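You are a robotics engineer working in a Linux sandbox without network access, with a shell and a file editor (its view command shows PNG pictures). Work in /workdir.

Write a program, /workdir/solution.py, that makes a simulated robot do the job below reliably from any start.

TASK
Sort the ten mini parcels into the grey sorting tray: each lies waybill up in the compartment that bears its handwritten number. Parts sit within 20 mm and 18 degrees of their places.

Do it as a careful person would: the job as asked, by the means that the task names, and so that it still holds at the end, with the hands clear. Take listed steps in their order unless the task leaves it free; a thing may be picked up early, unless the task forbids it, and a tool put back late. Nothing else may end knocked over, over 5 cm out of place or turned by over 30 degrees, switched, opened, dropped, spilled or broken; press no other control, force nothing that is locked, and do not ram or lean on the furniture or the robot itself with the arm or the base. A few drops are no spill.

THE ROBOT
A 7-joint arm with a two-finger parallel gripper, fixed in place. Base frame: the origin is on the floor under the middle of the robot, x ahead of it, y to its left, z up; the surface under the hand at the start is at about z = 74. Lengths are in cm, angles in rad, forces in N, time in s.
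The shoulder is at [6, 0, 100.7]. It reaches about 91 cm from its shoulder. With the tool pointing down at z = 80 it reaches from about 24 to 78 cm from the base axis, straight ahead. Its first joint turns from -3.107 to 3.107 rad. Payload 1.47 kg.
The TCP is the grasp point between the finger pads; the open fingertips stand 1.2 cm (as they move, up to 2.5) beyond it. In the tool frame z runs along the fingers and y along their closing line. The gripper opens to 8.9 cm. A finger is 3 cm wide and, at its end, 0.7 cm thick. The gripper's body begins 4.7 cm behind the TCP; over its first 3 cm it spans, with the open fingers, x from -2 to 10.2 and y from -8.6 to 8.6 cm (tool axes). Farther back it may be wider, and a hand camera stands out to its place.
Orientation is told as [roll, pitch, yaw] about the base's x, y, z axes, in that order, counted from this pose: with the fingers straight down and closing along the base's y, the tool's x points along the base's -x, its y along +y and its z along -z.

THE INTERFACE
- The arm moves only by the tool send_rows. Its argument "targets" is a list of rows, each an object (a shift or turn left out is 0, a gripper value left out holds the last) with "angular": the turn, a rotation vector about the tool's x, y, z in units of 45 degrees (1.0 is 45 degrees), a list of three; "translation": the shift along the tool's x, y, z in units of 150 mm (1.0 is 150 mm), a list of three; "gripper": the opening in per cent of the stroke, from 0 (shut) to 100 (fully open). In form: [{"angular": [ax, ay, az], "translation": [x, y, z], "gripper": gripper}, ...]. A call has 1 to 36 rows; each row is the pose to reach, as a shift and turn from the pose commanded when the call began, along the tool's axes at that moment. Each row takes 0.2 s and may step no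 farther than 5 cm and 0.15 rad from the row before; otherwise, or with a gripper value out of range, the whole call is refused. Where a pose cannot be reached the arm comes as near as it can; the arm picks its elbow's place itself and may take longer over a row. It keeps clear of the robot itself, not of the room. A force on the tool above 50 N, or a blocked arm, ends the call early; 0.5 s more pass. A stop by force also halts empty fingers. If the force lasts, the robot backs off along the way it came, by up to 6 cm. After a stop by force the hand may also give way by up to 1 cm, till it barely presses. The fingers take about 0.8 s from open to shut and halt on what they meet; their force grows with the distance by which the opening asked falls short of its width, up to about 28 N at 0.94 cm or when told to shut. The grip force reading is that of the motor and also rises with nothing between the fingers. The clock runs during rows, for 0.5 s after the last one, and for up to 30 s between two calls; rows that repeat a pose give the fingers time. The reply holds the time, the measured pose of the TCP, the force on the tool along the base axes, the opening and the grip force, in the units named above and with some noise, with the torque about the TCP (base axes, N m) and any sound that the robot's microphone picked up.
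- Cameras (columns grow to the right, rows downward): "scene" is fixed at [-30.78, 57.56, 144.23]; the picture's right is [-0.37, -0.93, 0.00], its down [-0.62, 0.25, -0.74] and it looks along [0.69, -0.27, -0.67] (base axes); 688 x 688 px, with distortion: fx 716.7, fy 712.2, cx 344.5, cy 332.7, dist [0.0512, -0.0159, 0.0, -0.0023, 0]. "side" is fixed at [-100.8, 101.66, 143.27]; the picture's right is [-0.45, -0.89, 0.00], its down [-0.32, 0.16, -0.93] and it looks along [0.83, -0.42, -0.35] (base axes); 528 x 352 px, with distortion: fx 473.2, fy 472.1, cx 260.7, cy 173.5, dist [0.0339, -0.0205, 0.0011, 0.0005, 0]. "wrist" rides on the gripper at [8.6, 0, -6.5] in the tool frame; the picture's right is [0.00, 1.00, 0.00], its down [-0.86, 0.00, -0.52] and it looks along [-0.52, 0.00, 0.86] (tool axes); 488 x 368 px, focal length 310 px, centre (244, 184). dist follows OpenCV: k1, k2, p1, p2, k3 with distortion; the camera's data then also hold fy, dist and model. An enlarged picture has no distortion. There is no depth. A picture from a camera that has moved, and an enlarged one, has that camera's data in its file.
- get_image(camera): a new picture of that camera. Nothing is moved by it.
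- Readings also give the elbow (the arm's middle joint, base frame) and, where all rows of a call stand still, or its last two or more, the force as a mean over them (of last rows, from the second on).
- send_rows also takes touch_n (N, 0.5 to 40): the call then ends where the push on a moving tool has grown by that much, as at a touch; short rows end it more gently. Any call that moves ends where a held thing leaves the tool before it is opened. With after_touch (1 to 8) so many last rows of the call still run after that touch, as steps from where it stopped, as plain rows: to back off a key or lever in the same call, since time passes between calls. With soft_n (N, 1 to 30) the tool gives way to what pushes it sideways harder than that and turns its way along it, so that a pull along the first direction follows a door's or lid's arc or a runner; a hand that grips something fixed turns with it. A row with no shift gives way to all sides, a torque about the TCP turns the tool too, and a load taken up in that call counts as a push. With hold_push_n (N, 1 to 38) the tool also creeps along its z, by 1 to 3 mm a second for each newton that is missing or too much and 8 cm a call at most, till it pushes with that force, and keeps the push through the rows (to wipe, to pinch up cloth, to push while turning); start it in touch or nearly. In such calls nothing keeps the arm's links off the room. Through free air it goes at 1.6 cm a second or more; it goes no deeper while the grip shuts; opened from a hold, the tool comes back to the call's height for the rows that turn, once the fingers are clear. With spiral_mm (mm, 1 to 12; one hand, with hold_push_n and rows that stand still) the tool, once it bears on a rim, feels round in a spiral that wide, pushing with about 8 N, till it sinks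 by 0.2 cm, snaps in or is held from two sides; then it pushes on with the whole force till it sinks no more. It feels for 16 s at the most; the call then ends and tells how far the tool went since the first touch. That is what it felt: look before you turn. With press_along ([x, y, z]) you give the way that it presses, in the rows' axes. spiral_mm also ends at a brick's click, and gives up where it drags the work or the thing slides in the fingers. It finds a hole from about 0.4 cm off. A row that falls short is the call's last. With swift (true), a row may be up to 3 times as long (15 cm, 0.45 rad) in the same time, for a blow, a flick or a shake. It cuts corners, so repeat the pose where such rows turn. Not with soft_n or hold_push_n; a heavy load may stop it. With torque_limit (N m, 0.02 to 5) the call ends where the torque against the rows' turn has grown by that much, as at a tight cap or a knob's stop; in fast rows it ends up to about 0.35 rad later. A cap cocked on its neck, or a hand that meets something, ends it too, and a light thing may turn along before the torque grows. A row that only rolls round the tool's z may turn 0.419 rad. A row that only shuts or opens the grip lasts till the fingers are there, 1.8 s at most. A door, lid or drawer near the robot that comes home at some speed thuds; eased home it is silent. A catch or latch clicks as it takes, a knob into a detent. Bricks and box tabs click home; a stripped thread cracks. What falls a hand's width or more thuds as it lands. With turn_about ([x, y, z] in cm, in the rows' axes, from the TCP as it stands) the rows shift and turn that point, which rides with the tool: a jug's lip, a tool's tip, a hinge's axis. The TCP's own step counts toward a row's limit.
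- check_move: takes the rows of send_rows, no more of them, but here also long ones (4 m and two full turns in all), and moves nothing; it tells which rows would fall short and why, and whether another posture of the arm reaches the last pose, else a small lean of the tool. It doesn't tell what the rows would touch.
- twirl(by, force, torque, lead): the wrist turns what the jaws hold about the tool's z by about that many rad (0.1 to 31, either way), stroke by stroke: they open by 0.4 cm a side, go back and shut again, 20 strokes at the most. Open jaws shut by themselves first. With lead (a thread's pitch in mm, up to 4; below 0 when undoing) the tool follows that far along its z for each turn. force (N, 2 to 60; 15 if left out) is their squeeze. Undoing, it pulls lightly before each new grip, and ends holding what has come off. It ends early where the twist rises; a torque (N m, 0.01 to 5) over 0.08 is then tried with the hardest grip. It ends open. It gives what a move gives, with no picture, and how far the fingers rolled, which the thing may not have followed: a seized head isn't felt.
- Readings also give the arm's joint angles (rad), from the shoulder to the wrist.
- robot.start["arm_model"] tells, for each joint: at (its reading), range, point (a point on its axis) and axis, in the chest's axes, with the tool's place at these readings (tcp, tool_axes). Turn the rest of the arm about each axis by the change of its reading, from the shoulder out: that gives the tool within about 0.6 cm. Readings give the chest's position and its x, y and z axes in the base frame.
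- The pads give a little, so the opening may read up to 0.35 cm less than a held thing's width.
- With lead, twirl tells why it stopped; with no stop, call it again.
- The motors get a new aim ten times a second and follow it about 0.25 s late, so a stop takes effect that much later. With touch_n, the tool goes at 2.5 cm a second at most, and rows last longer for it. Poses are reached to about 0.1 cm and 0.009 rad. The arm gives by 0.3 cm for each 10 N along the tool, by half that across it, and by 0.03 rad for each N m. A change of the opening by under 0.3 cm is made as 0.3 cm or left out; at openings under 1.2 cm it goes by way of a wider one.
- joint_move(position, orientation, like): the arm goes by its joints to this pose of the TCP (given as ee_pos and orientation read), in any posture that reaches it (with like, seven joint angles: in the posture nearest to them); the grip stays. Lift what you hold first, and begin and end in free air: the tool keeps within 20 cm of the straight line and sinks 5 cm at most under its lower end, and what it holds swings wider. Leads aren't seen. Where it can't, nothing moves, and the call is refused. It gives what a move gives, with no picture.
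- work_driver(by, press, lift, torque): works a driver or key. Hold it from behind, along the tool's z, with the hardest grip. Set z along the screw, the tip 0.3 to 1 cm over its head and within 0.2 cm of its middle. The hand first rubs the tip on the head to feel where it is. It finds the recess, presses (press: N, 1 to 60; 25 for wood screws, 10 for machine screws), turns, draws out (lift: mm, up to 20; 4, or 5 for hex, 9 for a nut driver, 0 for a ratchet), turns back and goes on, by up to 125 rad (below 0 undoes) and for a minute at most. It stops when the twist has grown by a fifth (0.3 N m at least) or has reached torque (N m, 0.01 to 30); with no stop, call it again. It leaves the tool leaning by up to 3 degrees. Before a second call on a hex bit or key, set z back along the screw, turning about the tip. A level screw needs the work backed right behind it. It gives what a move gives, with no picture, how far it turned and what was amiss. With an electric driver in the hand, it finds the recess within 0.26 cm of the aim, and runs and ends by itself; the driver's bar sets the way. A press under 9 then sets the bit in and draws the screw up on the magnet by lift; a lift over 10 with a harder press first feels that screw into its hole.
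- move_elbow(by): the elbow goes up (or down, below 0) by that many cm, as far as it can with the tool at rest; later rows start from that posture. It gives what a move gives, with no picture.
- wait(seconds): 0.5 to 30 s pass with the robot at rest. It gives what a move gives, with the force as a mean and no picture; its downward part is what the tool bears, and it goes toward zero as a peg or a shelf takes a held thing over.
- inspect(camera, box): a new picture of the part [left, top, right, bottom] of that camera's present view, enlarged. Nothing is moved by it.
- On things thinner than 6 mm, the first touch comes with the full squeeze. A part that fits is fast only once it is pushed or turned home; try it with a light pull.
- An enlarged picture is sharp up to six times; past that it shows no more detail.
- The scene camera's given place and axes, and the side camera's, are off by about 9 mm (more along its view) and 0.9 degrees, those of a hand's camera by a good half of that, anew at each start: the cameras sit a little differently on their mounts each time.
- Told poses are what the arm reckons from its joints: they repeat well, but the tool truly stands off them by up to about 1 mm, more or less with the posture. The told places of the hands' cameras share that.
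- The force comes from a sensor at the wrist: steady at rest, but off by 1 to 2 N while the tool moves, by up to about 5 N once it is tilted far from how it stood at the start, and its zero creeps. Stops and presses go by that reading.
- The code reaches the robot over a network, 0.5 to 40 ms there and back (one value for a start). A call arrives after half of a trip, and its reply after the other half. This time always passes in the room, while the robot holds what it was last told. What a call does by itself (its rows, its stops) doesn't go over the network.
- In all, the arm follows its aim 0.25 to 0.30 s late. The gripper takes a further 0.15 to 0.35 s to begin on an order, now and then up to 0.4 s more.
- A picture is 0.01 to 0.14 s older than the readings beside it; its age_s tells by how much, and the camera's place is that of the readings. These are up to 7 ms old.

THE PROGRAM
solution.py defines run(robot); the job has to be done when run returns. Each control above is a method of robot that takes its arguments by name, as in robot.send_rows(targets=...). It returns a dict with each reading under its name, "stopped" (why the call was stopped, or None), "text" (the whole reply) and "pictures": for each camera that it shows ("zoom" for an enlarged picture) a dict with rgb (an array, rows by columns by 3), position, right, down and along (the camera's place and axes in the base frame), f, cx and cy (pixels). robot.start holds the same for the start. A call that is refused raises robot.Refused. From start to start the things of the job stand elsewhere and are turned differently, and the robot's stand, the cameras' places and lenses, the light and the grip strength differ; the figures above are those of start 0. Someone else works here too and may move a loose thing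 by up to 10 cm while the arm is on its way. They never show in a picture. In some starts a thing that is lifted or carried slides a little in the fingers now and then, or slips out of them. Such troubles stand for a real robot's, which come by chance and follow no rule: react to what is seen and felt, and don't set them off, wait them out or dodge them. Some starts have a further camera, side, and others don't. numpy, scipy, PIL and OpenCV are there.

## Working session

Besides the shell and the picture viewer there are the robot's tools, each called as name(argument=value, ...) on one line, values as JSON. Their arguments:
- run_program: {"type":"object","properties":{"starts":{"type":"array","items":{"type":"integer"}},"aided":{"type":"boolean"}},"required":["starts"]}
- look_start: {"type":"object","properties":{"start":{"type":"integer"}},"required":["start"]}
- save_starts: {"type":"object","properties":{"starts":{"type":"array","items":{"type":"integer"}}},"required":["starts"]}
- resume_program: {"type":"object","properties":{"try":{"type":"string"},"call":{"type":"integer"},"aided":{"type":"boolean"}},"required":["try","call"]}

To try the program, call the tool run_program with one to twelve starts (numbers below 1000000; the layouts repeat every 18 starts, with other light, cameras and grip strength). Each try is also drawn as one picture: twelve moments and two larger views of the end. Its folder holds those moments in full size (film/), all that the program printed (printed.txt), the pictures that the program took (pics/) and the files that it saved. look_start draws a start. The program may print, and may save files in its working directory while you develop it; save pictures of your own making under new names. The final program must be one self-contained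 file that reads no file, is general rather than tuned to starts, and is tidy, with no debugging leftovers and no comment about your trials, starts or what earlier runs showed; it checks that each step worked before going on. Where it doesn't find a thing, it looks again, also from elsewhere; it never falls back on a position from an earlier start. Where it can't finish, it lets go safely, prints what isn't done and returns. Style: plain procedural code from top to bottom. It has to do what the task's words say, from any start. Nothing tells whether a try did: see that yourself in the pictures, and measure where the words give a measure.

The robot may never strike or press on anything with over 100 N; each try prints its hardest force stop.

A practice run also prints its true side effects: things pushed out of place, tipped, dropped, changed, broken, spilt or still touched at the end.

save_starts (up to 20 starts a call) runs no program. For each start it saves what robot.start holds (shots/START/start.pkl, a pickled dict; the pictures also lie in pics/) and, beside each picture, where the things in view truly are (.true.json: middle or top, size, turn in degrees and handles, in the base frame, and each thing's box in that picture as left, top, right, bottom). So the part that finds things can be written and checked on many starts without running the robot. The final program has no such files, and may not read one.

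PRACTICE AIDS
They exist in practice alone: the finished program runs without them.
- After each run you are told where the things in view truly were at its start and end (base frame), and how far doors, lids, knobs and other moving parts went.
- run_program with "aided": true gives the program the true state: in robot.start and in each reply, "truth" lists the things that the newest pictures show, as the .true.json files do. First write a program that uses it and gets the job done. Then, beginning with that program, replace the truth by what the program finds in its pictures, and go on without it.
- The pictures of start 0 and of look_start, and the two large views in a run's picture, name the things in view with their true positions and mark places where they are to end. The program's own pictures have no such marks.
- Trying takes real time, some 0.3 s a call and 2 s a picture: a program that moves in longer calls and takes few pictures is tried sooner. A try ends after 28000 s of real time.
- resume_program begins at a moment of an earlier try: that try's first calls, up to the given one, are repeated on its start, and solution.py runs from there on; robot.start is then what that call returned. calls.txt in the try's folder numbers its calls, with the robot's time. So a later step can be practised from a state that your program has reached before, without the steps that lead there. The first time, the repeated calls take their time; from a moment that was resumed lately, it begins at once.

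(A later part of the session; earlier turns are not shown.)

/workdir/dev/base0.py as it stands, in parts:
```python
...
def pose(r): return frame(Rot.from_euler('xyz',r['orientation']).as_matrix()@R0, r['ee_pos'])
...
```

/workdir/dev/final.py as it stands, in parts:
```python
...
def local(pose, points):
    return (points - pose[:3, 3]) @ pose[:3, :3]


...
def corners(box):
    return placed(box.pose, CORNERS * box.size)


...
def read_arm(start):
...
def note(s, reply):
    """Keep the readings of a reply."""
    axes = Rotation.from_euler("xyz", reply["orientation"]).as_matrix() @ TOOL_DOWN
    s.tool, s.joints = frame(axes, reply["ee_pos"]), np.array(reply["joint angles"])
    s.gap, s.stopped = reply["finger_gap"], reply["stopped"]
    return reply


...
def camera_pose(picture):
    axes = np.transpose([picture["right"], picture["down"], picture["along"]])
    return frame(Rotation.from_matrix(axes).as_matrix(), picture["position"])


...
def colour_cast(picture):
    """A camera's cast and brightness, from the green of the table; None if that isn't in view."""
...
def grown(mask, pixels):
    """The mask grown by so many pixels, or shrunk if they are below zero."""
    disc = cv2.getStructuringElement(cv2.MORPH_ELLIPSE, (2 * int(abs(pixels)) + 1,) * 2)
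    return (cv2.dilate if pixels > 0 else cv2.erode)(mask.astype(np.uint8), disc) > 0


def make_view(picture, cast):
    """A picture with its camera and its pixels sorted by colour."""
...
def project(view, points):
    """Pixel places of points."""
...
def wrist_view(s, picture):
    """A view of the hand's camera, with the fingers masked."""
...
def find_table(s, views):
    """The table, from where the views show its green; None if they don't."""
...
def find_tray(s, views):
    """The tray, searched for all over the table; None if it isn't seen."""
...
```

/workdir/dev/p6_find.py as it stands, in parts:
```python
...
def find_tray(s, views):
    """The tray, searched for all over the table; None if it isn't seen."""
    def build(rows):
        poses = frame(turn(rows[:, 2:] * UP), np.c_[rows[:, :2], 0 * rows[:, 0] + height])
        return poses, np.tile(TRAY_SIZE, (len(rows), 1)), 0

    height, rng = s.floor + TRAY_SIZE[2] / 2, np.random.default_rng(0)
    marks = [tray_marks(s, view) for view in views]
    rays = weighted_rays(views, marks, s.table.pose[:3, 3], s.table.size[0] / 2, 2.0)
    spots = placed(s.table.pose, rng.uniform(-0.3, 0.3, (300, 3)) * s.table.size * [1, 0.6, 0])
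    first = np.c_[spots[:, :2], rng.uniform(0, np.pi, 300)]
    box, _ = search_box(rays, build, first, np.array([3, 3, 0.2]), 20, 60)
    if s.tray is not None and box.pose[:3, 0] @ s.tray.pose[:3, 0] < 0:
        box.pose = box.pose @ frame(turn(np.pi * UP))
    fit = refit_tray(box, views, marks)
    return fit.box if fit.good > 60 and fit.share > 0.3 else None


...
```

```bash
cd /workdir && cat dev/p8_act.py dev/debug.py dev/build.sh; cat viz/t4.py | head -40
```

```text
# ---------------------------------------------------------------- looking

def look_over(s, stations):
    """Views of the table; a station is a target and an eye, each as x, y in the table's frame."""
    views = []
    for target, eye in stations:
        eyes = [[eye[0] * k, eye[1] - back, height] for k, back, height in
                ((1, 0, 36), (0.85, 4, 34), (1, -6, 34), (0.6, 8, 32))]
        if aim_camera(s, placed(s.table.pose, np.array([[*target, 1]]))[0], placed(s.table.pose, np.array(eyes))):
            note(s, s.robot.wait(seconds=0.5))
            views.append(s.robot.get_image(camera="wrist")["pictures"]["wrist"])
    return views


def survey(s):
    """Pictures of the whole table, from other places each time."""
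    s.surveys += 1
    rng, end = np.random.default_rng(s.surveys), s.table.size[0] / 2
    stations = [((end - 12, 6), (end - 16, 4)), ((end - 12, -2), (end - 12, -12)), ((end - 20, 4), (end - 32, -4)),
                ((14, 0), (18, -12)), ((8, 0), (8, 4))]
    stations = np.array(stations + [((0, 0), (0, -8))] + list(np.array(stations[::-1]) * [-1, 1]), float)
    stations[:, 1] += rng.uniform(-5, 5, (len(stations), 2)) * (s.surveys > 1)
    set_grip(s, STROKE)
    return look_over(s, stations if local(s.table.pose, s.tool[:3, 3])[0] > 0 else stations[::-1])


def look_at(s, spot, sides, distance=24):
    """Views of a spot from the given sides: level directions, as long as the slope wanted."""
    views = []
    for side in sides:
        eyes = [spot + far * unit(UP + k * turn(swing * UP) @ side) for k, swing, far in
                ((1, 0, distance), (0.8, 0.5, distance), (0.8, -0.5, distance), (0.45, 0, distance + 3),
                 (0, 0, distance + 4))]
        inward = unit((s.arm.points[0] - spot) * [1, 1, 0])
        if aim_camera(s, spot, eyes + [spot + (distance + 4) * unit(UP + 0.6 * inward + 0.3 * side)]):
            views.append(snapshot(s))
    return views


def get_bearings(s):
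    """Find the table, the tray and its numbers, and the parcels."""
    fixed = [picture for name, picture in s.robot.start["pictures"].items() if name != "wrist"]
    for picture in sorted(fixed, key=lambda picture: -picture["rgb"].size):
        if s.table is None and colour_cast(picture) is not None:
            s.table = find_table(s, [make_view(picture, colour_cast(picture))])
    if s.table is None:
        raise Trouble("the table was not found")
    pictures = []
    for _ in range(3):
        pictures += survey(s)
        casts = [cast for cast in map(colour_cast, pictures) if cast is not None]
        if not casts:
            continue
        s.cast = np.median(casts, 0)
        s.tray = find_tray(s, [wrist_view(s, picture) for picture in pictures])
        if s.tray is None:
            continue
        x, y, _ = local(s.table.pose, s.tray.pose[:3, 3])
        pictures += look_over(s, [((x, y), (x + side, y - 8)) for side in (-20, 20)])
        views = [wrist_view(s, picture) for picture in pictures]
        if calibrate(s, views) + calibrate(s, views) == 0:
            continue
        s.numbers = read_labels(s, views)
        if s.numbers is not None:
            refit_table(s, views)
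            s.wall_margin = 0.0
            update_parcels(s, views)
            return
    raise Trouble("the tray and its numbers were not found")


def take_stock(s):
    """Look over the whole table again for the tray and the parcels."""
    views = [wrist_view(s, picture) for picture in survey(s)]
    if any(tray_has_moved(s, view) for view in views):
        tray = find_tray(s, views)
        if tray is None:
            raise Trouble("the tray was not found")
        for parcel in s.parcels:
            if is_sorted(s, parcel):
                parcel.pose = tray.pose @ np.linalg.inv(s.tray.pose) @ parcel.pose
        s.tray = tray
    s.stale = False
    update_parcels(s, views)


def check_tray(s, views):
    if any(tray_has_moved(s, view) for view in views):
        s.stale = True
        raise Trouble("the tray has moved")


def study(s, parcel):
    """Measure a parcel from close by, find its waybill and read it if it is up."""
    spot, up = parcel.pose[:3, 3], upward_axis(parcel.pose)
    across = unit(parcel.pose[:3, 1 if abs(up[2]) > 0.5 else 2] * [1, 1, 0])
    along = np.cross(UP, across)
    sides = [0.7 * across + 0.25 * along, -0.7 * across + 0.25 * along, -0.3 * along]
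    if not on_table(s, parcel):
        sides.insert(2, 0.7 * along)
    set_grip(s, STROKE)
    views = look_at(s, spot, sides)
    if len(views) < 2:
        raise Trouble("a parcel could not be looked at")
    check_tray(s, views)
    marks = [parcel_marks(s, view) for view in views]
    fit = refit_parcel(s, parcel, views, marks, 0.4 if parcel.paper is None else 1e-3)
    parcel.pose, parcel.size = fit.box.pose, fit.box.size
    if fit.share < 0.7 or is_gone(parcel, views, marks):
        s.parcels = [other for other in s.parcels if other is not parcel]
    update_parcels(s, views)
    found = min(s.parcels, key=lambda other: np.linalg.norm(other.pose[:3, 3] - spot), default=None)
    if found is None or np.linalg.norm(found.pose[:3, 3] - spot) > 4:
        raise Trouble("a parcel is no longer where it was")
    found.failures = parcel.failures
    if found.paper is None and turn_z_to_waybill(found, views) and found.pose[2, 2] > 0.7:
        if not read_waybill(s, found, close_up(s, views[-1], found)):
            found.failures += 1
            if found.failures < 3:
                raise Trouble("a waybill could not be read")
    assign_numbers(s)
    return found


# ---------------------------------------------------------------- picking and placing

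def check_hold(s, parcel, grasp):
    """Make sure that the parcel is still between the fingers."""
    if s.gap < grasp.width - 0.9:
        s.held = None
        s.parcels = [other for other in s.parcels if other is not parcel]
        s.lost = (s.tool @ grasp.hold)[:3, 3]
        raise Trouble("a parcel slipped out of the fingers")


def measure_hold(s, parcel, grasp):
    """See how the parcel sits in the fingers; tells whether it was seen well, and the view."""
    view = snapshot(s)
    parcel.pose = view.tool @ grasp.hold
    marks = parcel_marks(s, view)
    spread = [1.5, 0.1, 1.0, 0.1, 0.3, 0.03] + [1e-3] * 3
    fit = fit_box(parcel, parcel_sights(parcel, [view], [marks]), spread, axes=view.tool[:3, :3], reach=1.5)
    if fit.good > 8:
        parcel.pose, grasp.hold = fit.box.pose, np.linalg.inv(view.tool) @ fit.box.pose
    grasp.tool, grasp.joints = s.tool, s.joints
    return view


def pick(s, parcel, grasp):
    """Take a parcel and lift it just clear."""
    set_grip(s, grasp.opening)
    if not travel(s, grasp.hover):
        raise Trouble("there is no way to a parcel")
    view = snapshot(s)
    marks = [parcel_marks(s, view)]
    fit = refit_parcel(s, parcel, [view], marks, reach=0.8)
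    distance, angle = apart(fit.box.pose, parcel.pose)
    if is_gone(parcel, [view], marks) or distance > 0.7 or angle > 0.15:
        raise Trouble("a parcel has moved")
    check_tray(s, [view])
    if not (follow(s, [backed(grasp.tool, 5.5)]) and follow(s, [grasp.tool], step=0.5, touch_n=6)):
        follow(s, [backed(s.tool, HOVER)])
        raise Trouble("the fingers met something on their way down")
    set_grip(s, grasp.width - 1.5)
    if not -0.9 < s.gap - grasp.width < 0.7 + 4 * abs(s.tool[2, 1]):
        set_grip(s, grasp.opening)
        follow(s, [backed(s.tool, HOVER)])
        raise Trouble("the fingers did not close on the parcel")
    s.held = parcel, grasp
    follow(s, [raised(s.tool, 3)], step=1.0)
    check_hold(s, parcel, grasp)
    grasp.width = s.gap + 0.1
    measure_hold(s, parcel, grasp)


def lower(s, tool, allowance):
    """Let the held parcel down till it touches; False if that is more than allowance too soon."""
    if follow(s, [raised(tool, 0.7)], step=0.45, touch_n=5):
        follow(s, [raised(tool, -0.4)], step=0.12, touch_n=3)
    return s.tool[2, 3] - tool[2, 3] < allowance


def release(s, grasp, spare):
    set_grip(s, s.gap + spare)
    s.held = None
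    follow(s, [backed(s.tool, 4)], step=1.0)
    follow(s, [backed(s.tool, HOVER - 4)])


def place(s, parcel, grasp, goals):
    """Carry the held parcel to the best of the goals and let it go there; False if it still is held."""
    for _ in range(4):
        plan = plan_carry(s, parcel, [grasp], goals)
        if plan is None:
            return False
        arrived = follow(s, plan.route, step=2.0)
        check_hold(s, parcel, grasp)
        before = grasp.hold
        view = measure_hold(s, parcel, grasp)
        if goals.in_tray:
            check_tray(s, [view])
        distance, angle = apart(before, grasp.hold)
        if not arrived or distance > 0.4 or angle > 0.07:
            continue
        tool = plan.goal @ np.linalg.inv(grasp.hold)
        above = raised(tool, s.tool[2, 3] - tool[2, 3])
        follow(s, [above])
        landed = lower(s, tool, 0.9)
        check_hold(s, parcel, grasp)
        if landed:
            release(s, grasp, 0.7 if goals.in_tray else 1.8)
            parcel.pose = levelled(plan.goal)
            parcel.pose[2, 3] = s.floor + goals.in_tray * TRAY_SHEET + half_height(parcel.pose, parcel.size)
            view = snapshot(s)
            parcel.pose = refit_parcel(s, parcel, [view], [parcel_marks(s, view)]).box.pose
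            return True
        follow(s, [above], step=1.0)
        check_hold(s, parcel, grasp)
        measure_hold(s, parcel, grasp)
    return False


def set_aside(s):
    """Put what the hand holds down on the table."""
    parcel, grasp = s.held
    if not place(s, parcel, grasp, table_goals(s, parcel, [upward_axis(parcel.pose)])):
        follow(s, [raised(s.tool, s.floor - corners(parcel)[:, 2].min() - 1)], step=0.3, touch_n=4)
        parcel.pose = s.tool @ grasp.hold
        release(s, grasp, 1.0)


def advance(s, parcel):
    """Take one parcel one step nearer to its compartment."""
    parcel = study(s, parcel)
    if is_sorted(s, parcel) or must_wait(s, parcel):
        return
    parcel.failures += 1
    plan = plan_step(s, parcel)
    if plan is None:
        parcel.failures += 1
        raise Trouble("a parcel can't be taken where it lies")
    pick(s, parcel, plan.grasp)
    if not place(s, parcel, plan.grasp, plan.goals):
        raise Trouble("a parcel could not be put where it was meant to go")
    parcel.failures -= 1


# ---------------------------------------------------------------- the job

def must_wait(s, parcel):
    """Whether a parcel that is ready for the tray should let another go first: the one that takes
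    up its compartment, or the neighbour by a wall, for which the hand needs its room."""
    if parcel.place is None or parcel.pose[2, 2] < 0.7 or not on_table(s, parcel) or s.impatient:
        return False
    floors = compartments(s)
    filled = [other.place for other in s.parcels if is_sorted(s, other)]
    for place, floor in enumerate(floors):
        beside = 1 < np.linalg.norm(floor[:3, 3] - floors[parcel.place][:3, 3]) < 9
        linkage = placed(floor, np.array([[0, -7.8, 8], [0, 7.8, 8]]))
        if beside and place not in filled and room_clearance(s, linkage, 0, []) < 0:
            return True
    return not compartment_is_free(s, parcel)


def next_parcel(s):
    """The parcel to deal with next: strays in the tray, then those that lie waybill up."""
    def rank(parcel):
        up = upward_axis(parcel.pose)
        stage = 0 if not on_table(s, parcel) else 1 if abs(up[0]) > 0.5 else 2 if up[2] > 0.5 else 3
        return (stage + 1.5 * parcel.failures + 9 * must_wait(s, parcel)
                + np.linalg.norm(parcel.pose[:3, 3] - s.tool[:3, 3]) / 100)

    s.impatient = False
    parcel = min((parcel for parcel in s.parcels if not is_sorted(s, parcel)), key=rank, default=None)
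    s.impatient = parcel is not None and must_wait(s, parcel)
    return parcel


def inspect_tray(s):
    """Look at the full tray; tells whether every parcel lies in it as it should."""
    set_grip(s, STROKE)
    views = []
    for x in (-11, 0, 11):
        spot = placed(s.tray.pose, np.array([[x, 0, 3]]))[0]
        views += look_at(s, spot, [-0.2 * s.table.pose[:3, 1]], 22)
    check_tray(s, views)
    marks = update_parcels(s, views)
    for parcel in list(s.parcels):
        fit = refit_parcel(s, parcel, views, marks)
        parcel.pose = fit.box.pose
        if fit.good < 20:
            parcel.paper = parcel.misfit = parcel.place = None
    return sum(is_sorted(s, parcel) for parcel in s.parcels) == PARCEL_COUNT


def sort_parcels(s):
    """Work until all is sorted, or until nothing more comes of it; tells whether all is sorted."""
    searches = 0
    for _ in range(70):
        try:
            if s.held is not None:
                set_aside(s)
            if s.lost is not None:
                spot, s.lost = np.r_[s.lost[:2], s.floor + 2], None
                follow(s, [raised(s.tool, 6)])
                set_grip(s, STROKE)
                update_parcels(s, look_at(s, spot, 0.5 * turn(np.arange(3)[:, None] * 2.1 * UP)[:, 0], 28))
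            if s.stale or (len(s.parcels) < PARCEL_COUNT and searches < 2):
                take_stock(s)
                searches = searches + 1 if len(s.parcels) < PARCEL_COUNT else 0
                continue
            parcel = next_parcel(s)
            if parcel is None:
                if len(s.parcels) < PARCEL_COUNT:
                    return False
                if inspect_tray(s):
                    return True
            elif parcel.failures > 8:
                return False
            else:
                advance(s, parcel)
        except Trouble as trouble:
            print(f"Trying again: {trouble}.")
    return False


def run(robot):
    s = Record(robot=robot, arm=read_arm(robot.start), digits=digit_samples(), floor=TABLE_Z, table=None,
               tray=None, numbers=None, parcels=[], correction=np.eye(4), wall_margin=2.0, held=None,
               lost=None, stale=False, impatient=False, surveys=0)
    note(s, robot.start)
    s.mount = np.linalg.inv(s.tool) @ camera_pose(robot.start["pictures"]["wrist"])
    try:
        get_bearings(s)
        if sort_parcels(s):
            print("All ten parcels lie waybill up in their compartments.")
            return
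    except Trouble as trouble:
        print(f"Stopped: {trouble}.")
    filled = [parcel.place for parcel in s.parcels if is_sorted(s, parcel)]
    missing = [number for place, number in enumerate(s.numbers or []) if place not in filled]
    print("Not done: no parcel is sorted." if not filled else f"Not done: the parcels numbered {missing}.")


# ======== development logging (not part of the final program)
import pickle, time, traceback, os
_log=open('log.txt','w'); _t0=time.time(); _S=[None]; _pics=[]; _events=[]
np.set_printoptions(precision=2,suppress=True,linewidth=200)
def L(*a):
    print(f'[{time.time()-_t0:5.0f} c{_calls[0]}]',*a,file=_log,flush=True)
_calls=[0]
def desc(s,p):
    if p is None: return 'None'
    x=local(s.table.pose,p.pose[:3,3]); n=getattr(p,'place',None)
    return f"#{s.numbers[n] if n is not None else '?'} tb({x[0]:.1f},{x[1]:.1f}) z{p.pose[2,3]-s.floor:.2f} up{p.pose[2,:3]} size{p.size}"
def eul(T): return np.degrees(Rotation.from_matrix(T[:3,:3]@TOOL_DOWN).as_euler('ZXY')).round(0)
def _wrap(name,after=None,before=None):
    f=globals()[name]
    def g(*a,**k):
        if before: before(*a,**k)
        t=time.time(); r=f(*a,**k)
        if after: after(r,time.time()-t,*a,**k)
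        return r
    globals()[name]=g
def _state(s):
    import copy
    return copy.deepcopy({k:v for k,v in vars(s).items() if k not in('robot','digits')})
def _wv(r,t,s,picture):
    if not any(p is picture for p,_ in _pics): _pics.append((picture,dict(call=_calls[0],state=_state(s))))
_wrap('wrist_view',_wv)
_wrap('get_bearings',lambda r,t,s:(L('bearings corr',s.correction[:3,3],np.degrees(Rotation.from_matrix(s.correction[:3,:3]).as_rotvec()),'floor',round(s.floor,2),'table',s.table.pose[:2,3],s.table.size,'tray',s.tray.pose[:3,3],local(s.table.pose,s.tray.pose[:3,3]),s.numbers),[L('   ',desc(s,p)) for p in s.parcels]))
_wrap('refit_parcel',lambda r,t,s,p,v,*a,**k:L('  refit',len(v),'views good',r.good,'share %.2f'%r.share,'moved %.2f %.2f'%apart(r.box.pose,p.pose),r.box.size))
_wrap('study',lambda r,t,s,p:L('study ->',desc(s,r),'misfit',None if r.misfit is None else np.sort(r.misfit)[:2]),lambda s,p:L('STUDY',desc(s,p),'n',len(s.parcels)))
_wrap('plan_carry',lambda r,t,s,p,g,goals:L(f'  plan {t:.1f}s grasps {len(g)} goals {len(goals.poses)} tray {goals.in_tray} ->',None if r is None else f"grasp {eul(r.grasp.tool)} {getattr(r.grasp,'kind',[0]*4)[3]} open {r.grasp.opening:.1f} cost {r.grasp.cost:.1f} goal {local(s.table.pose,r.goal[:3,3])} up {r.goal[2,:3].round(1)} hand {eul(r.route[-1])} level {(r.route[-1]@r.grasp.hold)[2,3]-r.goal[2,3]:.1f}"))
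_h=[None]
def _mh(r,t,s,p,g):
    d=np.linalg.inv(frame(origin=_h[0][:3,3]))@g.hold; L('  hold shift',d[:3,3],'turn',np.degrees(Rotation.from_matrix(g.hold[:3,:3]@_h[0][:3,:3].T).as_rotvec()).round(1),'gap',s.gap,'fit',_fit[0].good,'%.2f'%_fit[0].share)
_fit=[None]
_wrap('fit_box',lambda r,*a,**k:_fit.__setitem__(0,r))
_wrap('measure_hold',_mh,lambda s,p,g:_h.__setitem__(0,g.hold))
_wrap('lower',lambda r,t,s,tool,*a:L('  lowered',r,'dz %.2f'%(s.tool[2,3]-tool[2,3]),'dxy',s.tool[:2,3]-tool[:2,3],'touch' if s.stopped else 'no touch',s.joints))
_wrap('follow',lambda r,t,s,poses,**k:None if r or k.get('step')==0.12 else L('  follow stopped',s.stopped,k,'off %.2f %.2f'%apart(s.tool,poses[-1]),s.joints))
_wrap('travel',lambda r,t,s,g:None if r else L('  travel failed',g))
_wrap('place',lambda r,t,s,p,g,goals:L('placed',r,desc(s,p),'sorted',is_sorted(s,p),(np.linalg.inv(compartments(s)[p.place])@p.pose)[:3,3] if p.place is not None else ''))
_wrap('take_stock',lambda r,t,s:L('STOCK',len(s.parcels)))
_wrap('inspect_tray',lambda r,t,s:(L('INSPECT',r),[L('   ',desc(s,p),(np.linalg.inv(compartments(s)[p.place])@p.pose)[:3,3] if p.place is not None else '') for p in s.parcels]))
_ti=Trouble.__init__
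def _tinit(self,m): _ti(self,m); L('TROUBLE',m); _events.append(m)
Trouble.__init__=_tinit
class _Robot:
    def __init__(s,r): s._r=r; s.start=r.start; s.Refused=r.Refused
    def __getattr__(s,n):
        def f(**k):
            _calls[0]+=1
            try: r=getattr(s._r,n)(**k)
            except s._r.Refused as e: L('  REFUSED',n,e); raise
            extra=[x for x in r if x not in ('stopped','text','t','ee_pos','orientation','force','mean force','wrist_torque','finger_gap','grasp_force','joint angles','elbow','chest position','chest axes','pictures','truth','taken',"joints allow a turn about the tool's z of") and 'times' not in x]
            if extra: L('  extra',n,{x:r[x] for x in extra})
            return r
        return f
_run=run
def run(robot):
    try: _run(_Robot(robot))
    finally:
        L('END'); pickle.dump([({k:v for k,v in p.items() if k!='rgb'},m) for p,m in _pics],open('pics.pkl','wb'))
#!/bin/bash
cd /workdir; cat dev/p[1-8]_*.py > dev/final.py
if [ "$1" = final ]; then cp dev/final.py solution.py; else cat dev/final.py dev/debug.py > solution.py; fi
python3 -c "import ast;ast.parse(open('/workdir/solution.py').read())"; wc -l dev/final.py
import pickle, sys, time, json
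exec(''.join(open(f'dev/{n}.py').read() for n in ('p1_head','p2_arm','p4_see','p5_find')))
np.set_printoptions(precision=2,suppress=True,linewidth=150)
def draw(view,boxes,marks=None):
    im=view.rgb[...,::-1].copy()
    if marks is not None:
        im[marks==0]=im[marks==0]//2+np.array([90,0,0],'u1'); e=(marks>0)&~grown(marks>0,-1); im[e]=(0,255,255)
    for b in boxes:
        p=project(view,corners(b))
        for i in range(8):
            for k in (1,2,4):
                if not i&k: cv2.line(im,tuple((p[i]*8).astype(int)),tuple((p[i|k]*8).astype(int)),(0,0,255),1,cv2.LINE_AA,3)
    return im
rows=[]
for n in map(int,sys.argv[1:]):
    tp,ts,st,out=pickle.load(open(f'runs/006_start{n}/data.pkl','rb'))
    t=time.time()
    s=Record(arm=read_arm(st),tray=None,parcels=[],correction=np.eye(4),finger_margin=0.7,floor=74.,gap=8.9)
    tool=frame(Rotation.from_euler("xyz", st["orientation"]).as_matrix() @ TOOL_DOWN,st['ee_pos'])
    s.mount=np.linalg.inv(tool)@camera_pose(st['pictures']['wrist'])
    s.table=find_table(s,[st['pictures']['scene']]); s.cast=np.median([colour_cast(o[3]) for o in out],0)
    views=[wrist_view(s,o[3]) for o in out]
    s.tray=find_tray(s,views)
    for k in range(2):
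        fit=calibrate(s,views)
    print(n,'cal',fit.good,round(fit.share,2),s.correction[:3,3],np.degrees(Rotation.from_matrix(s.correction[:3,:3]).as_rotvec()),'tray',s.tray.pose[:3,3],s.tray.size,np.degrees(np.arctan2(*s.tray.pose[1::-1,0])).round(1))
    refit_table(s,views); print(' table',s.table.pose[:3,3],s.table.size,time.time()-t)
    marks=[parcel_marks(s,v) for v in views]
    find_parcels(s,views,marks); print(' parcels',len(s.parcels),time.time()-t)
    truth=json.load(open('shots/14/pics/000_scene.true.json'))['things'][1:]
    for p in sorted(s.parcels,key=lambda p:p.size[0]):
        if n==14:
            tr=min(truth,key=lambda x:np.linalg.norm(p.pose[:3,3]-x['centre'])); print('  ',p.pose[:3,3]-tr['centre'],p.size-np.array(tr['size'])[[1,0,2]],((np.degrees(np.arctan2(*p.pose[1::-1,0]))-tr['yaw'])%180-90).round(1))
    print('  ',*[p.size.round(1) for p in sorted(s.parcels,key=lambda p:p.size[0])])
    rows.append(np.hstack([draw(views[i],s.parcels+[s.tray,s.table],marks[i]) for i in (1,2,4,6)]))
cv2.imwrite('viz/a.png',np.vstack(rows[-2:]))
```

```bash
cd /workdir && cat > viz/common.py <<'EOF'
import pickle, sys, time, json, os
exec(open('/workdir/dev/final.py').read())
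np.set_printoptions(precision=2,suppress=True,linewidth=170)
def draw(view,boxes,marks=None):
    im=view.rgb[...,::-1].copy()
    if marks is not None:
        im[marks==0]=im[marks==0]//2+np.array([90,0,0],'u1'); e=(marks>0)&~grown(marks>0,-1); im[e]=(0,255,255)
    for b in boxes:
        if local(view.pose,corners(b))[:,2].min()<1: continue
        p=project(view,corners(b))
        for i in range(8):
            for k in (1,2,4):
                if not i&k: cv2.line(im,tuple((p[i]*8).astype(int)),tuple((p[i|k]*8).astype(int)),(0,0,255),1,cv2.LINE_AA,3)
    return im
def sheet(ims,cols=3,name='/workdir/viz/a.png'):
    ims=list(ims)
    while len(ims)%cols: ims.append(np.zeros_like(ims[0]))
    cv2.imwrite(name,np.vstack([np.hstack(ims[i:i+cols]) for i in range(0,len(ims),cols)]))
def load6(n):
    tp,ts,st,out=pickle.load(open(f'/workdir/runs/006_start{n}/data.pkl','rb'))
    s=Record(arm=read_arm(st),tray=None,parcels=[],correction=np.eye(4),floor=74.,gap=8.9,wall_margin=0,impatient=False)
    note(s,st); s.mount=np.linalg.inv(s.tool)@camera_pose(st['pictures']['wrist'])
    p=st['pictures']['scene']; s.table=find_table(s,[make_view(p,colour_cast(p))]); s.cast=np.median([colour_cast(o[3]) for o in out],0)
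    return s,[wrist_view(s,o[3]) for o in out]
EOF
cat > viz/t6.py <<'EOF'
exec(open('/workdir/viz/common.py').read())
s,views=load6(14)
_r=refit_tray
def refit_tray(box,views,marks):
    fit=_r(box,views,marks); print(box.pose[:3,3],np.degrees(np.arctan2(*box.pose[1::-1,0])),fit.box.pose[:3,3],fit.good,fit.share)
    sheet([draw(v,[box,fit.box,s.table],m) for v,m in zip(views,marks)])
    return fit
t=time.time();find_tray(s,views);print(time.time()-t)
EOF
python3 viz/t6.py
```

```text
[44.71 39.99 74.95] 132.43885648108537 [44.45 40.04 74.95] 263 0.24306839186691312
0.3269641399383545
```

View /workdir/viz/a.png

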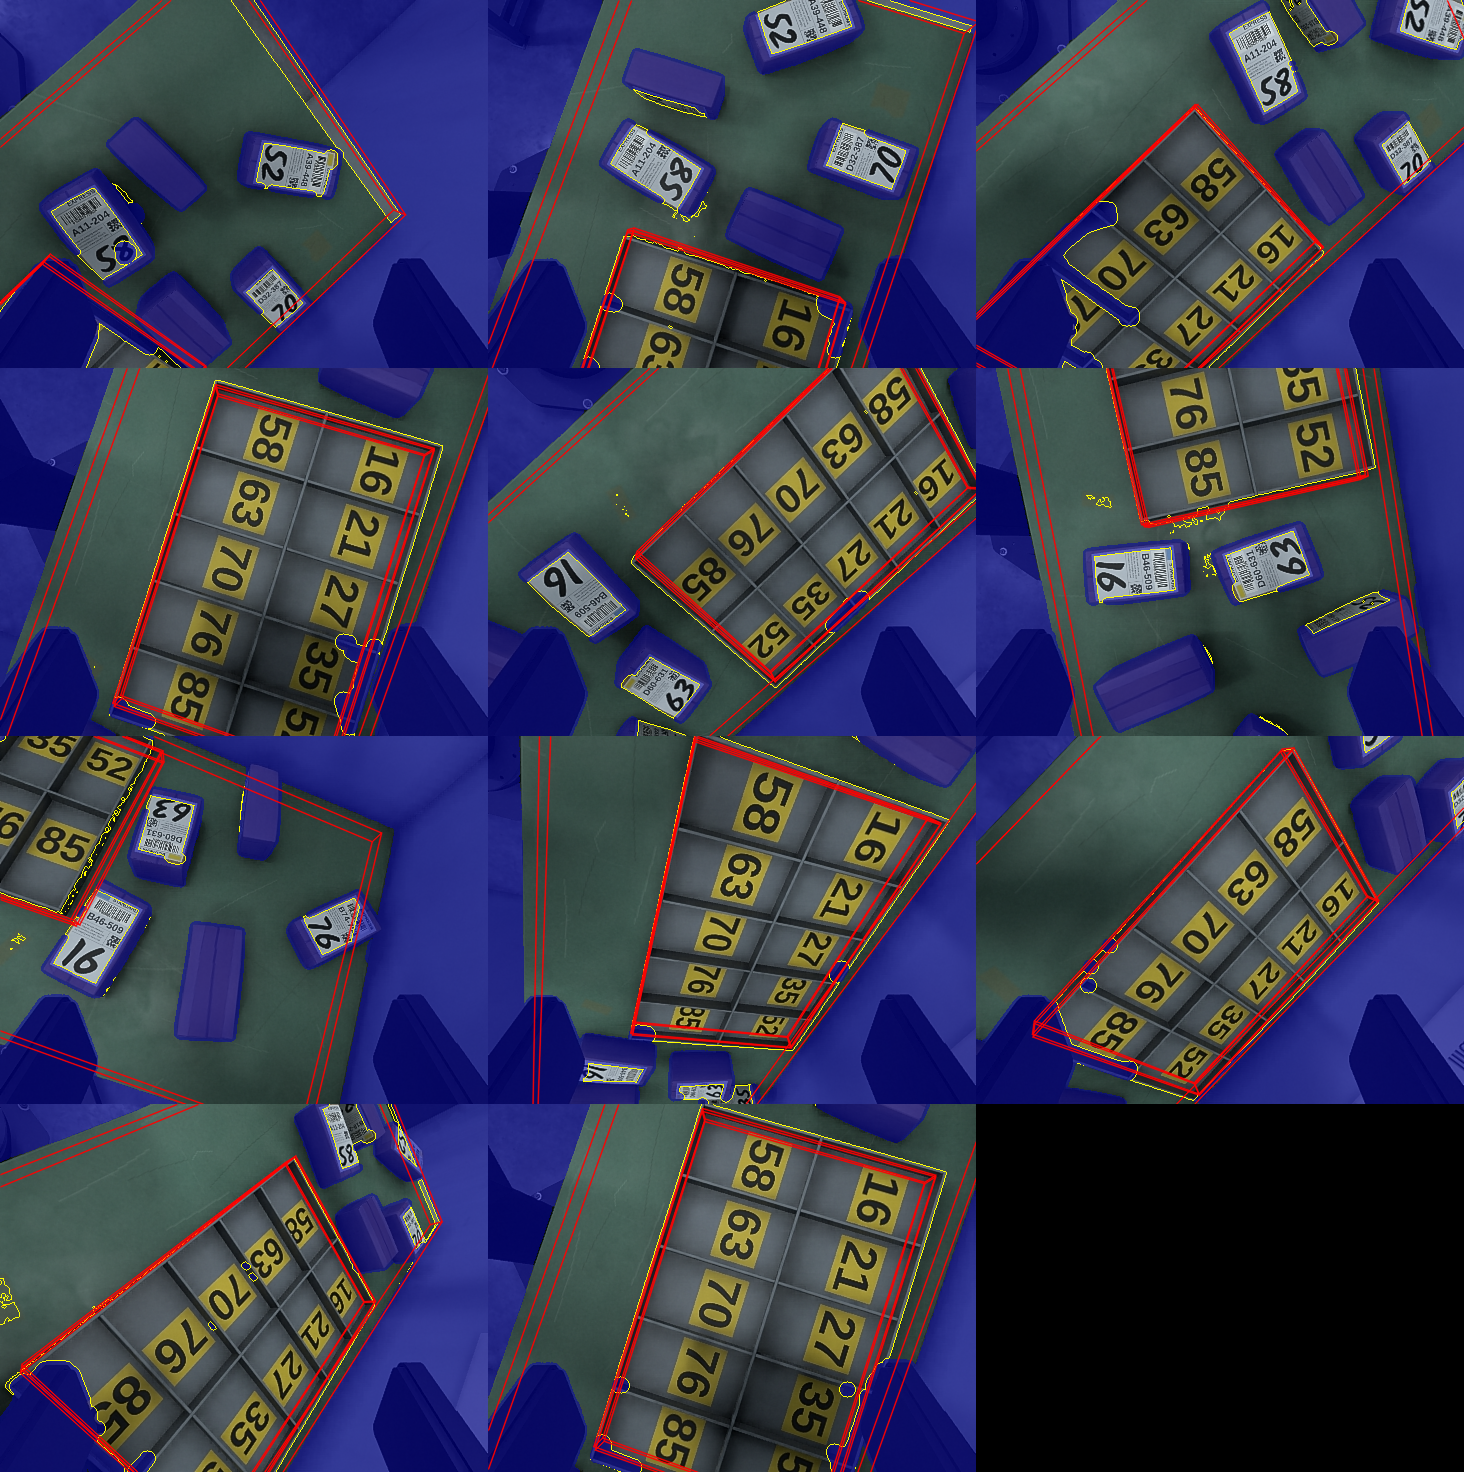

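```bash
cd /workdir && sed -i 's/    return fit.box if fit.good > 60 and fit.share > 0.3 else None/    return fit.box if fit.good > 60 else None/' dev/p6_find.py && dev/build.sh && cat > viz/t6.py <<'EOF'
exec(open('/workdir/viz/common.py').read())
s,views=load6(14)
ims=[]
for v in (views[2],views[9]):
    im=v.rgb[...,::-1].copy(); ims.append(im.copy())
    im[v.hidden]=(255,0,0); im[v.card]=(0,0,255); ims.append(im)
    im=v.rgb[...,::-1].copy(); im[v.dark]=(255,0,255); ims.append(im)
sheet(ims)
EOF
python3 viz/t6.py; python3 viz/t5.py 14 2
```

```text
1655 dev/final.py
digits 0.9856603145599365
14 cal (True, True) [0.24 0.04 1.62] tray [45.28 40.72 75.04] [36.24 24.07  1.9 ] 132.4 0.5442848205566406
 table [42.49 37.28 72.89] [102.17  39.9    2.4 ] [85, 76, 70, 63, 58, 52, 35, 27, 21, 16] 1.6240391731262207
 parcels 10 3.1596741676330566 0
   [8.6 5.1 4.2] True [0. 0. 1.] 70 [0.07 0.15] [4.55 7.14] [-0.1  -0.04] [-0.04  0.15  0.08] [-0.12  0.01 -0.02] 89.6 | plan 0.9s (True, array([0., 0., 1.]))
   [8.6 5.3 4.3] True [0. 0. 1.] 76 [0.06 0.17] [4.6 7.5] [ 0.3 -0. ] [-0.08 -0.02  0.56] [-0.71  0.03  0.83] -89.9 | plan 0.8s (True, array([0., 0., 1.]))
   [8.9 5.5 4.6] True [0. 0. 1.] 63 [0.1  0.27] [7.35 4.92] [-0.03  0.03] [0.13 0.1  0.01] [-0.04  0.03 -0.16] 88.2 | plan 1.6s (True, array([0., 0., 1.]))
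   [8.9 4.9 3.6] True [0. 1. 0.] [-0.08 -0.    0.05] [-0.18  0.02 -0.03] -88.9 | plan 1.2s (False, array([-1., -0., -0.]))
   [9.5 5.2 4.6] False [-0. -0. -1.] [0.06 0.16 0.08] [-0.17 -0.09 -0.03] 89.2 | plan 0.7s (False, array([-1., -0., -0.]))
   [9.9 4.9 3.9] True [-0. -1. -0.] [0.21 0.1  0.03] [-0.18 -0.13 -0.11] 78.1 | plan 0.7s (False, array([-1., -0., -0.]))
   [10.   5.5  3.5] True [0. 0. 1.] 16 [0.08 0.32] [8.36 4.9 ] [0.   0.01] [ 0.02  0.02 -0.05] [ 0.06  0.08 -0.27] 90.0 | plan 1.5s (True, array([0., 0., 1.]))
   [10.2  5.5  3.8] True [0. 0. 1.] 58 [0.11 0.23] [8.62 4.9 ] [ 0.04 -0.02] [-0.03  0.1   0.  ] [-0.09 -0.03 -0.18] 89.7 | plan 1.3s (True, array([0., 0., 1.]))
   [10.5  5.4  4.1] False [-0. -0. -1.] [ 0.05 -0.13 -0.04] [ 0.01  0.18 -0.26] 89.1 | plan 1.1s (False, array([-1., -0., -0.]))
   [10.7  5.6  3.2] True [0. 0. 1.] 52 [0.12 0.22] [5.03 9.18] [ 0.07 -0.11] [-0.1   0.11  0.01] [-0.01  0.   -0.16] -89.5 | plan 0.5s (True, array([0., 0., 1.]))
2 cal (True, True) [ 0.53 -0.16 -0.03] tray [45.42  9.47 75.02] [36.3  24.04  1.9 ] 3.3 0.4974682331085205
 table [44.91  1.5  72.87] [101.76  39.73   2.4 ] [16, 21, 27, 35, 52, 58, 63, 70, 76, 85] 1.4342529773712158
 parcels 10 2.9133718013763428 0
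   [8.7 5.2 4.2] True [0. 0. 1.] 70 [0.05 0.13] [7.12 4.6 ] [ 0.06 -0.02] | plan 0.9s (True, array([0., 0., 1.]))
   [8.9 5.6 4.8] True [0. 0. 1.] 63 [0.09 0.26] [7.3  4.93] [-0.02 -0.  ] | plan 1.0s (True, array([0., 0., 1.]))
   [8.9 5.1 3.6] True [-0. -1. -0.] | plan 1.1s (False, array([1., 0., 0.]))
   [9.5 5.3 4.5] False [-0. -0. -1.] | plan 0.7s (False, array([-1., -0., -0.]))
   [9.8 5.3 3.8] True [0. 0. 1.] 16 [0.06 0.32] [4.88 8.45] [-0.13  0.07] | plan 0.4s (True, array([0., 0., 1.]))
   [10.   4.9  4. ] True [-0. -1. -0.] | plan 0.7s (False, array([-1., -0., -0.]))
   [10.1  5.5  3.9] True [0. 0. 1.] 58 [0.13 0.24] [4.95 8.62] [-0.02 -0.  ] | plan 5.0s (True, array([0., 0., 1.]))
   [10.5  5.1  4.4] False [-0. -0. -1.] | plan 0.5s (False, array([1., 0., 0.]))
   [10.6  5.4  4. ] True [0. 0. 1.] 52 [0.12 0.22] [4.88 8.8 ] [-0.02 -0.07] | plan 0.3s (True, array([0., 0., 1.]))
   [11.2  5.4  3.5] True [0. 0. 1.] 76 [0.06 0.18] [4.74 7.58] [-1.86  0.02] | plan 0.9s (True, array([0., 0., 1.]))
```

View /workdir/viz/a.png

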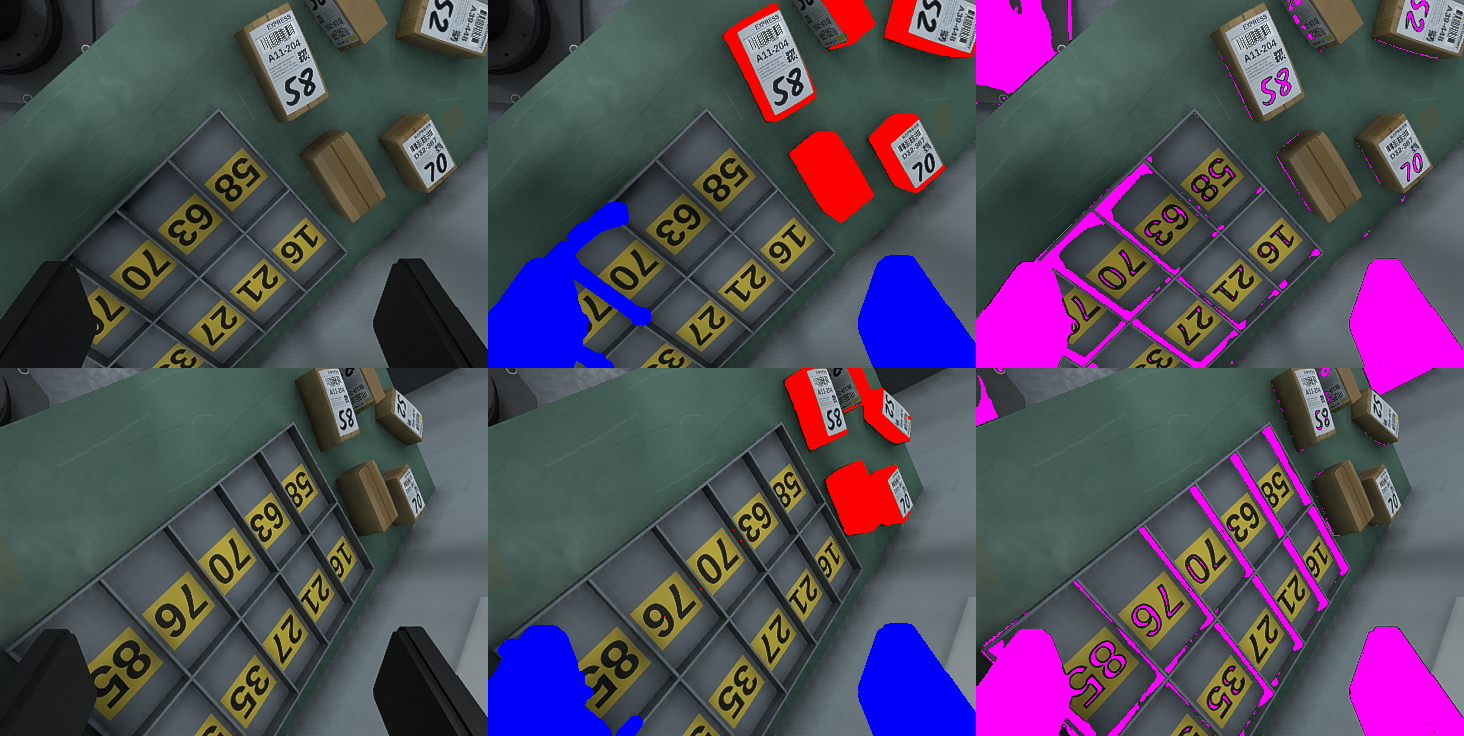

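run_program(starts=[14])

```text
start 14: the program ran to its end; ended at 1434 s after 1149 calls; force stops 0; side effects: none; picture: runs/008_start14/film.png
truly, at the start (base frame, cm): sorting tray middle [45.3, 40.6, 74.9], turned -48.0 degrees; mini parcel middle [20.1, 52.6, 76.0], turned 120.0 degrees; mini parcel middle [14.0, 58.4, 76.5], turned 131.0 degrees; mini parcel middle [31.7, 60.0, 76.3], turned -54.0 degrees; mini parcel middle [29.6, 70.2, 76.1], turned 130.0 degrees; mini parcel middle [14.9, 72.5, 75.7], turned -11.0 degrees; mini parcel middle [51.0, 14.6, 75.9], turned -55.0 degrees; mini parcel middle [58.2, 5.9, 76.2], turned 145.0 degrees; mini parcel middle [61.5, 21.7, 76.4], turned 140.0 degrees; mini parcel middle [72.5, 20.3, 76.5], turned 157.0 degrees; mini parcel middle [73.0, 4.2, 75.7], turned -93.0 degrees
truly, at the end (base frame, cm): sorting tray middle [45.3, 40.7, 74.9], turned -48.0 degrees; mini parcel middle [31.2, 47.6, 76.4], turned 132.0 degrees; mini parcel middle [50.7, 26.1, 76.2], turned 133.0 degrees; mini parcel middle [49.7, 44.4, 76.7], turned 132.0 degrees; mini parcel middle [41.2, 37.1, 76.5], turned -47.0 degrees; mini parcel middle [59.4, 34.1, 76.1], turned -48.0 degrees; mini parcel middle [40.0, 55.2, 76.3], turned -48.0 degrees; mini parcel middle [44.9, 50.0, 76.6], turned 132.0 degrees; mini parcel middle [36.2, 42.2, 76.8], turned 134.0 degrees; mini parcel middle [55.1, 39.8, 76.4], turned 132.0 degrees; mini parcel middle [45.8, 31.3, 76.1], turned -48.0 degrees
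Trying again: the fingers did not close on the parcel.
Trying again: a parcel could not be put where it was meant to go.
Trying again: a parcel is no longer where it was.
Trying again: a parcel is no longer where it was.
Trying again: a parcel can't be taken where it lies.
Trying again: a parcel can't be taken where it lies.
Trying again: a parcel can't be taken where it lies.
Trying again: a parcel can't be taken where it lies.
Trying again: a parcel can't be taken where it lies.
Trying again: a parcel has moved.
Trying again: a parcel can't be taken where it lies.
Trying again: the fingers did not close on the parcel.
Trying again: a parcel can't be taken where it lies.
Trying again: a parcel can't be taken where it lies.
Trying again: a parcel can't be taken where it lies.
Trying again: a parcel has moved.
Trying again: a parcel can't be taken where it lies.
Trying again: a parcel can't be taken where it lies.
Trying again: a parcel is no longer where it was.
Trying again: a parcel can't be taken where it lies.
Trying again: a parcel can't be taken where it lies.
Not done: the parcels numbered [76, 70, 35, 27].
```

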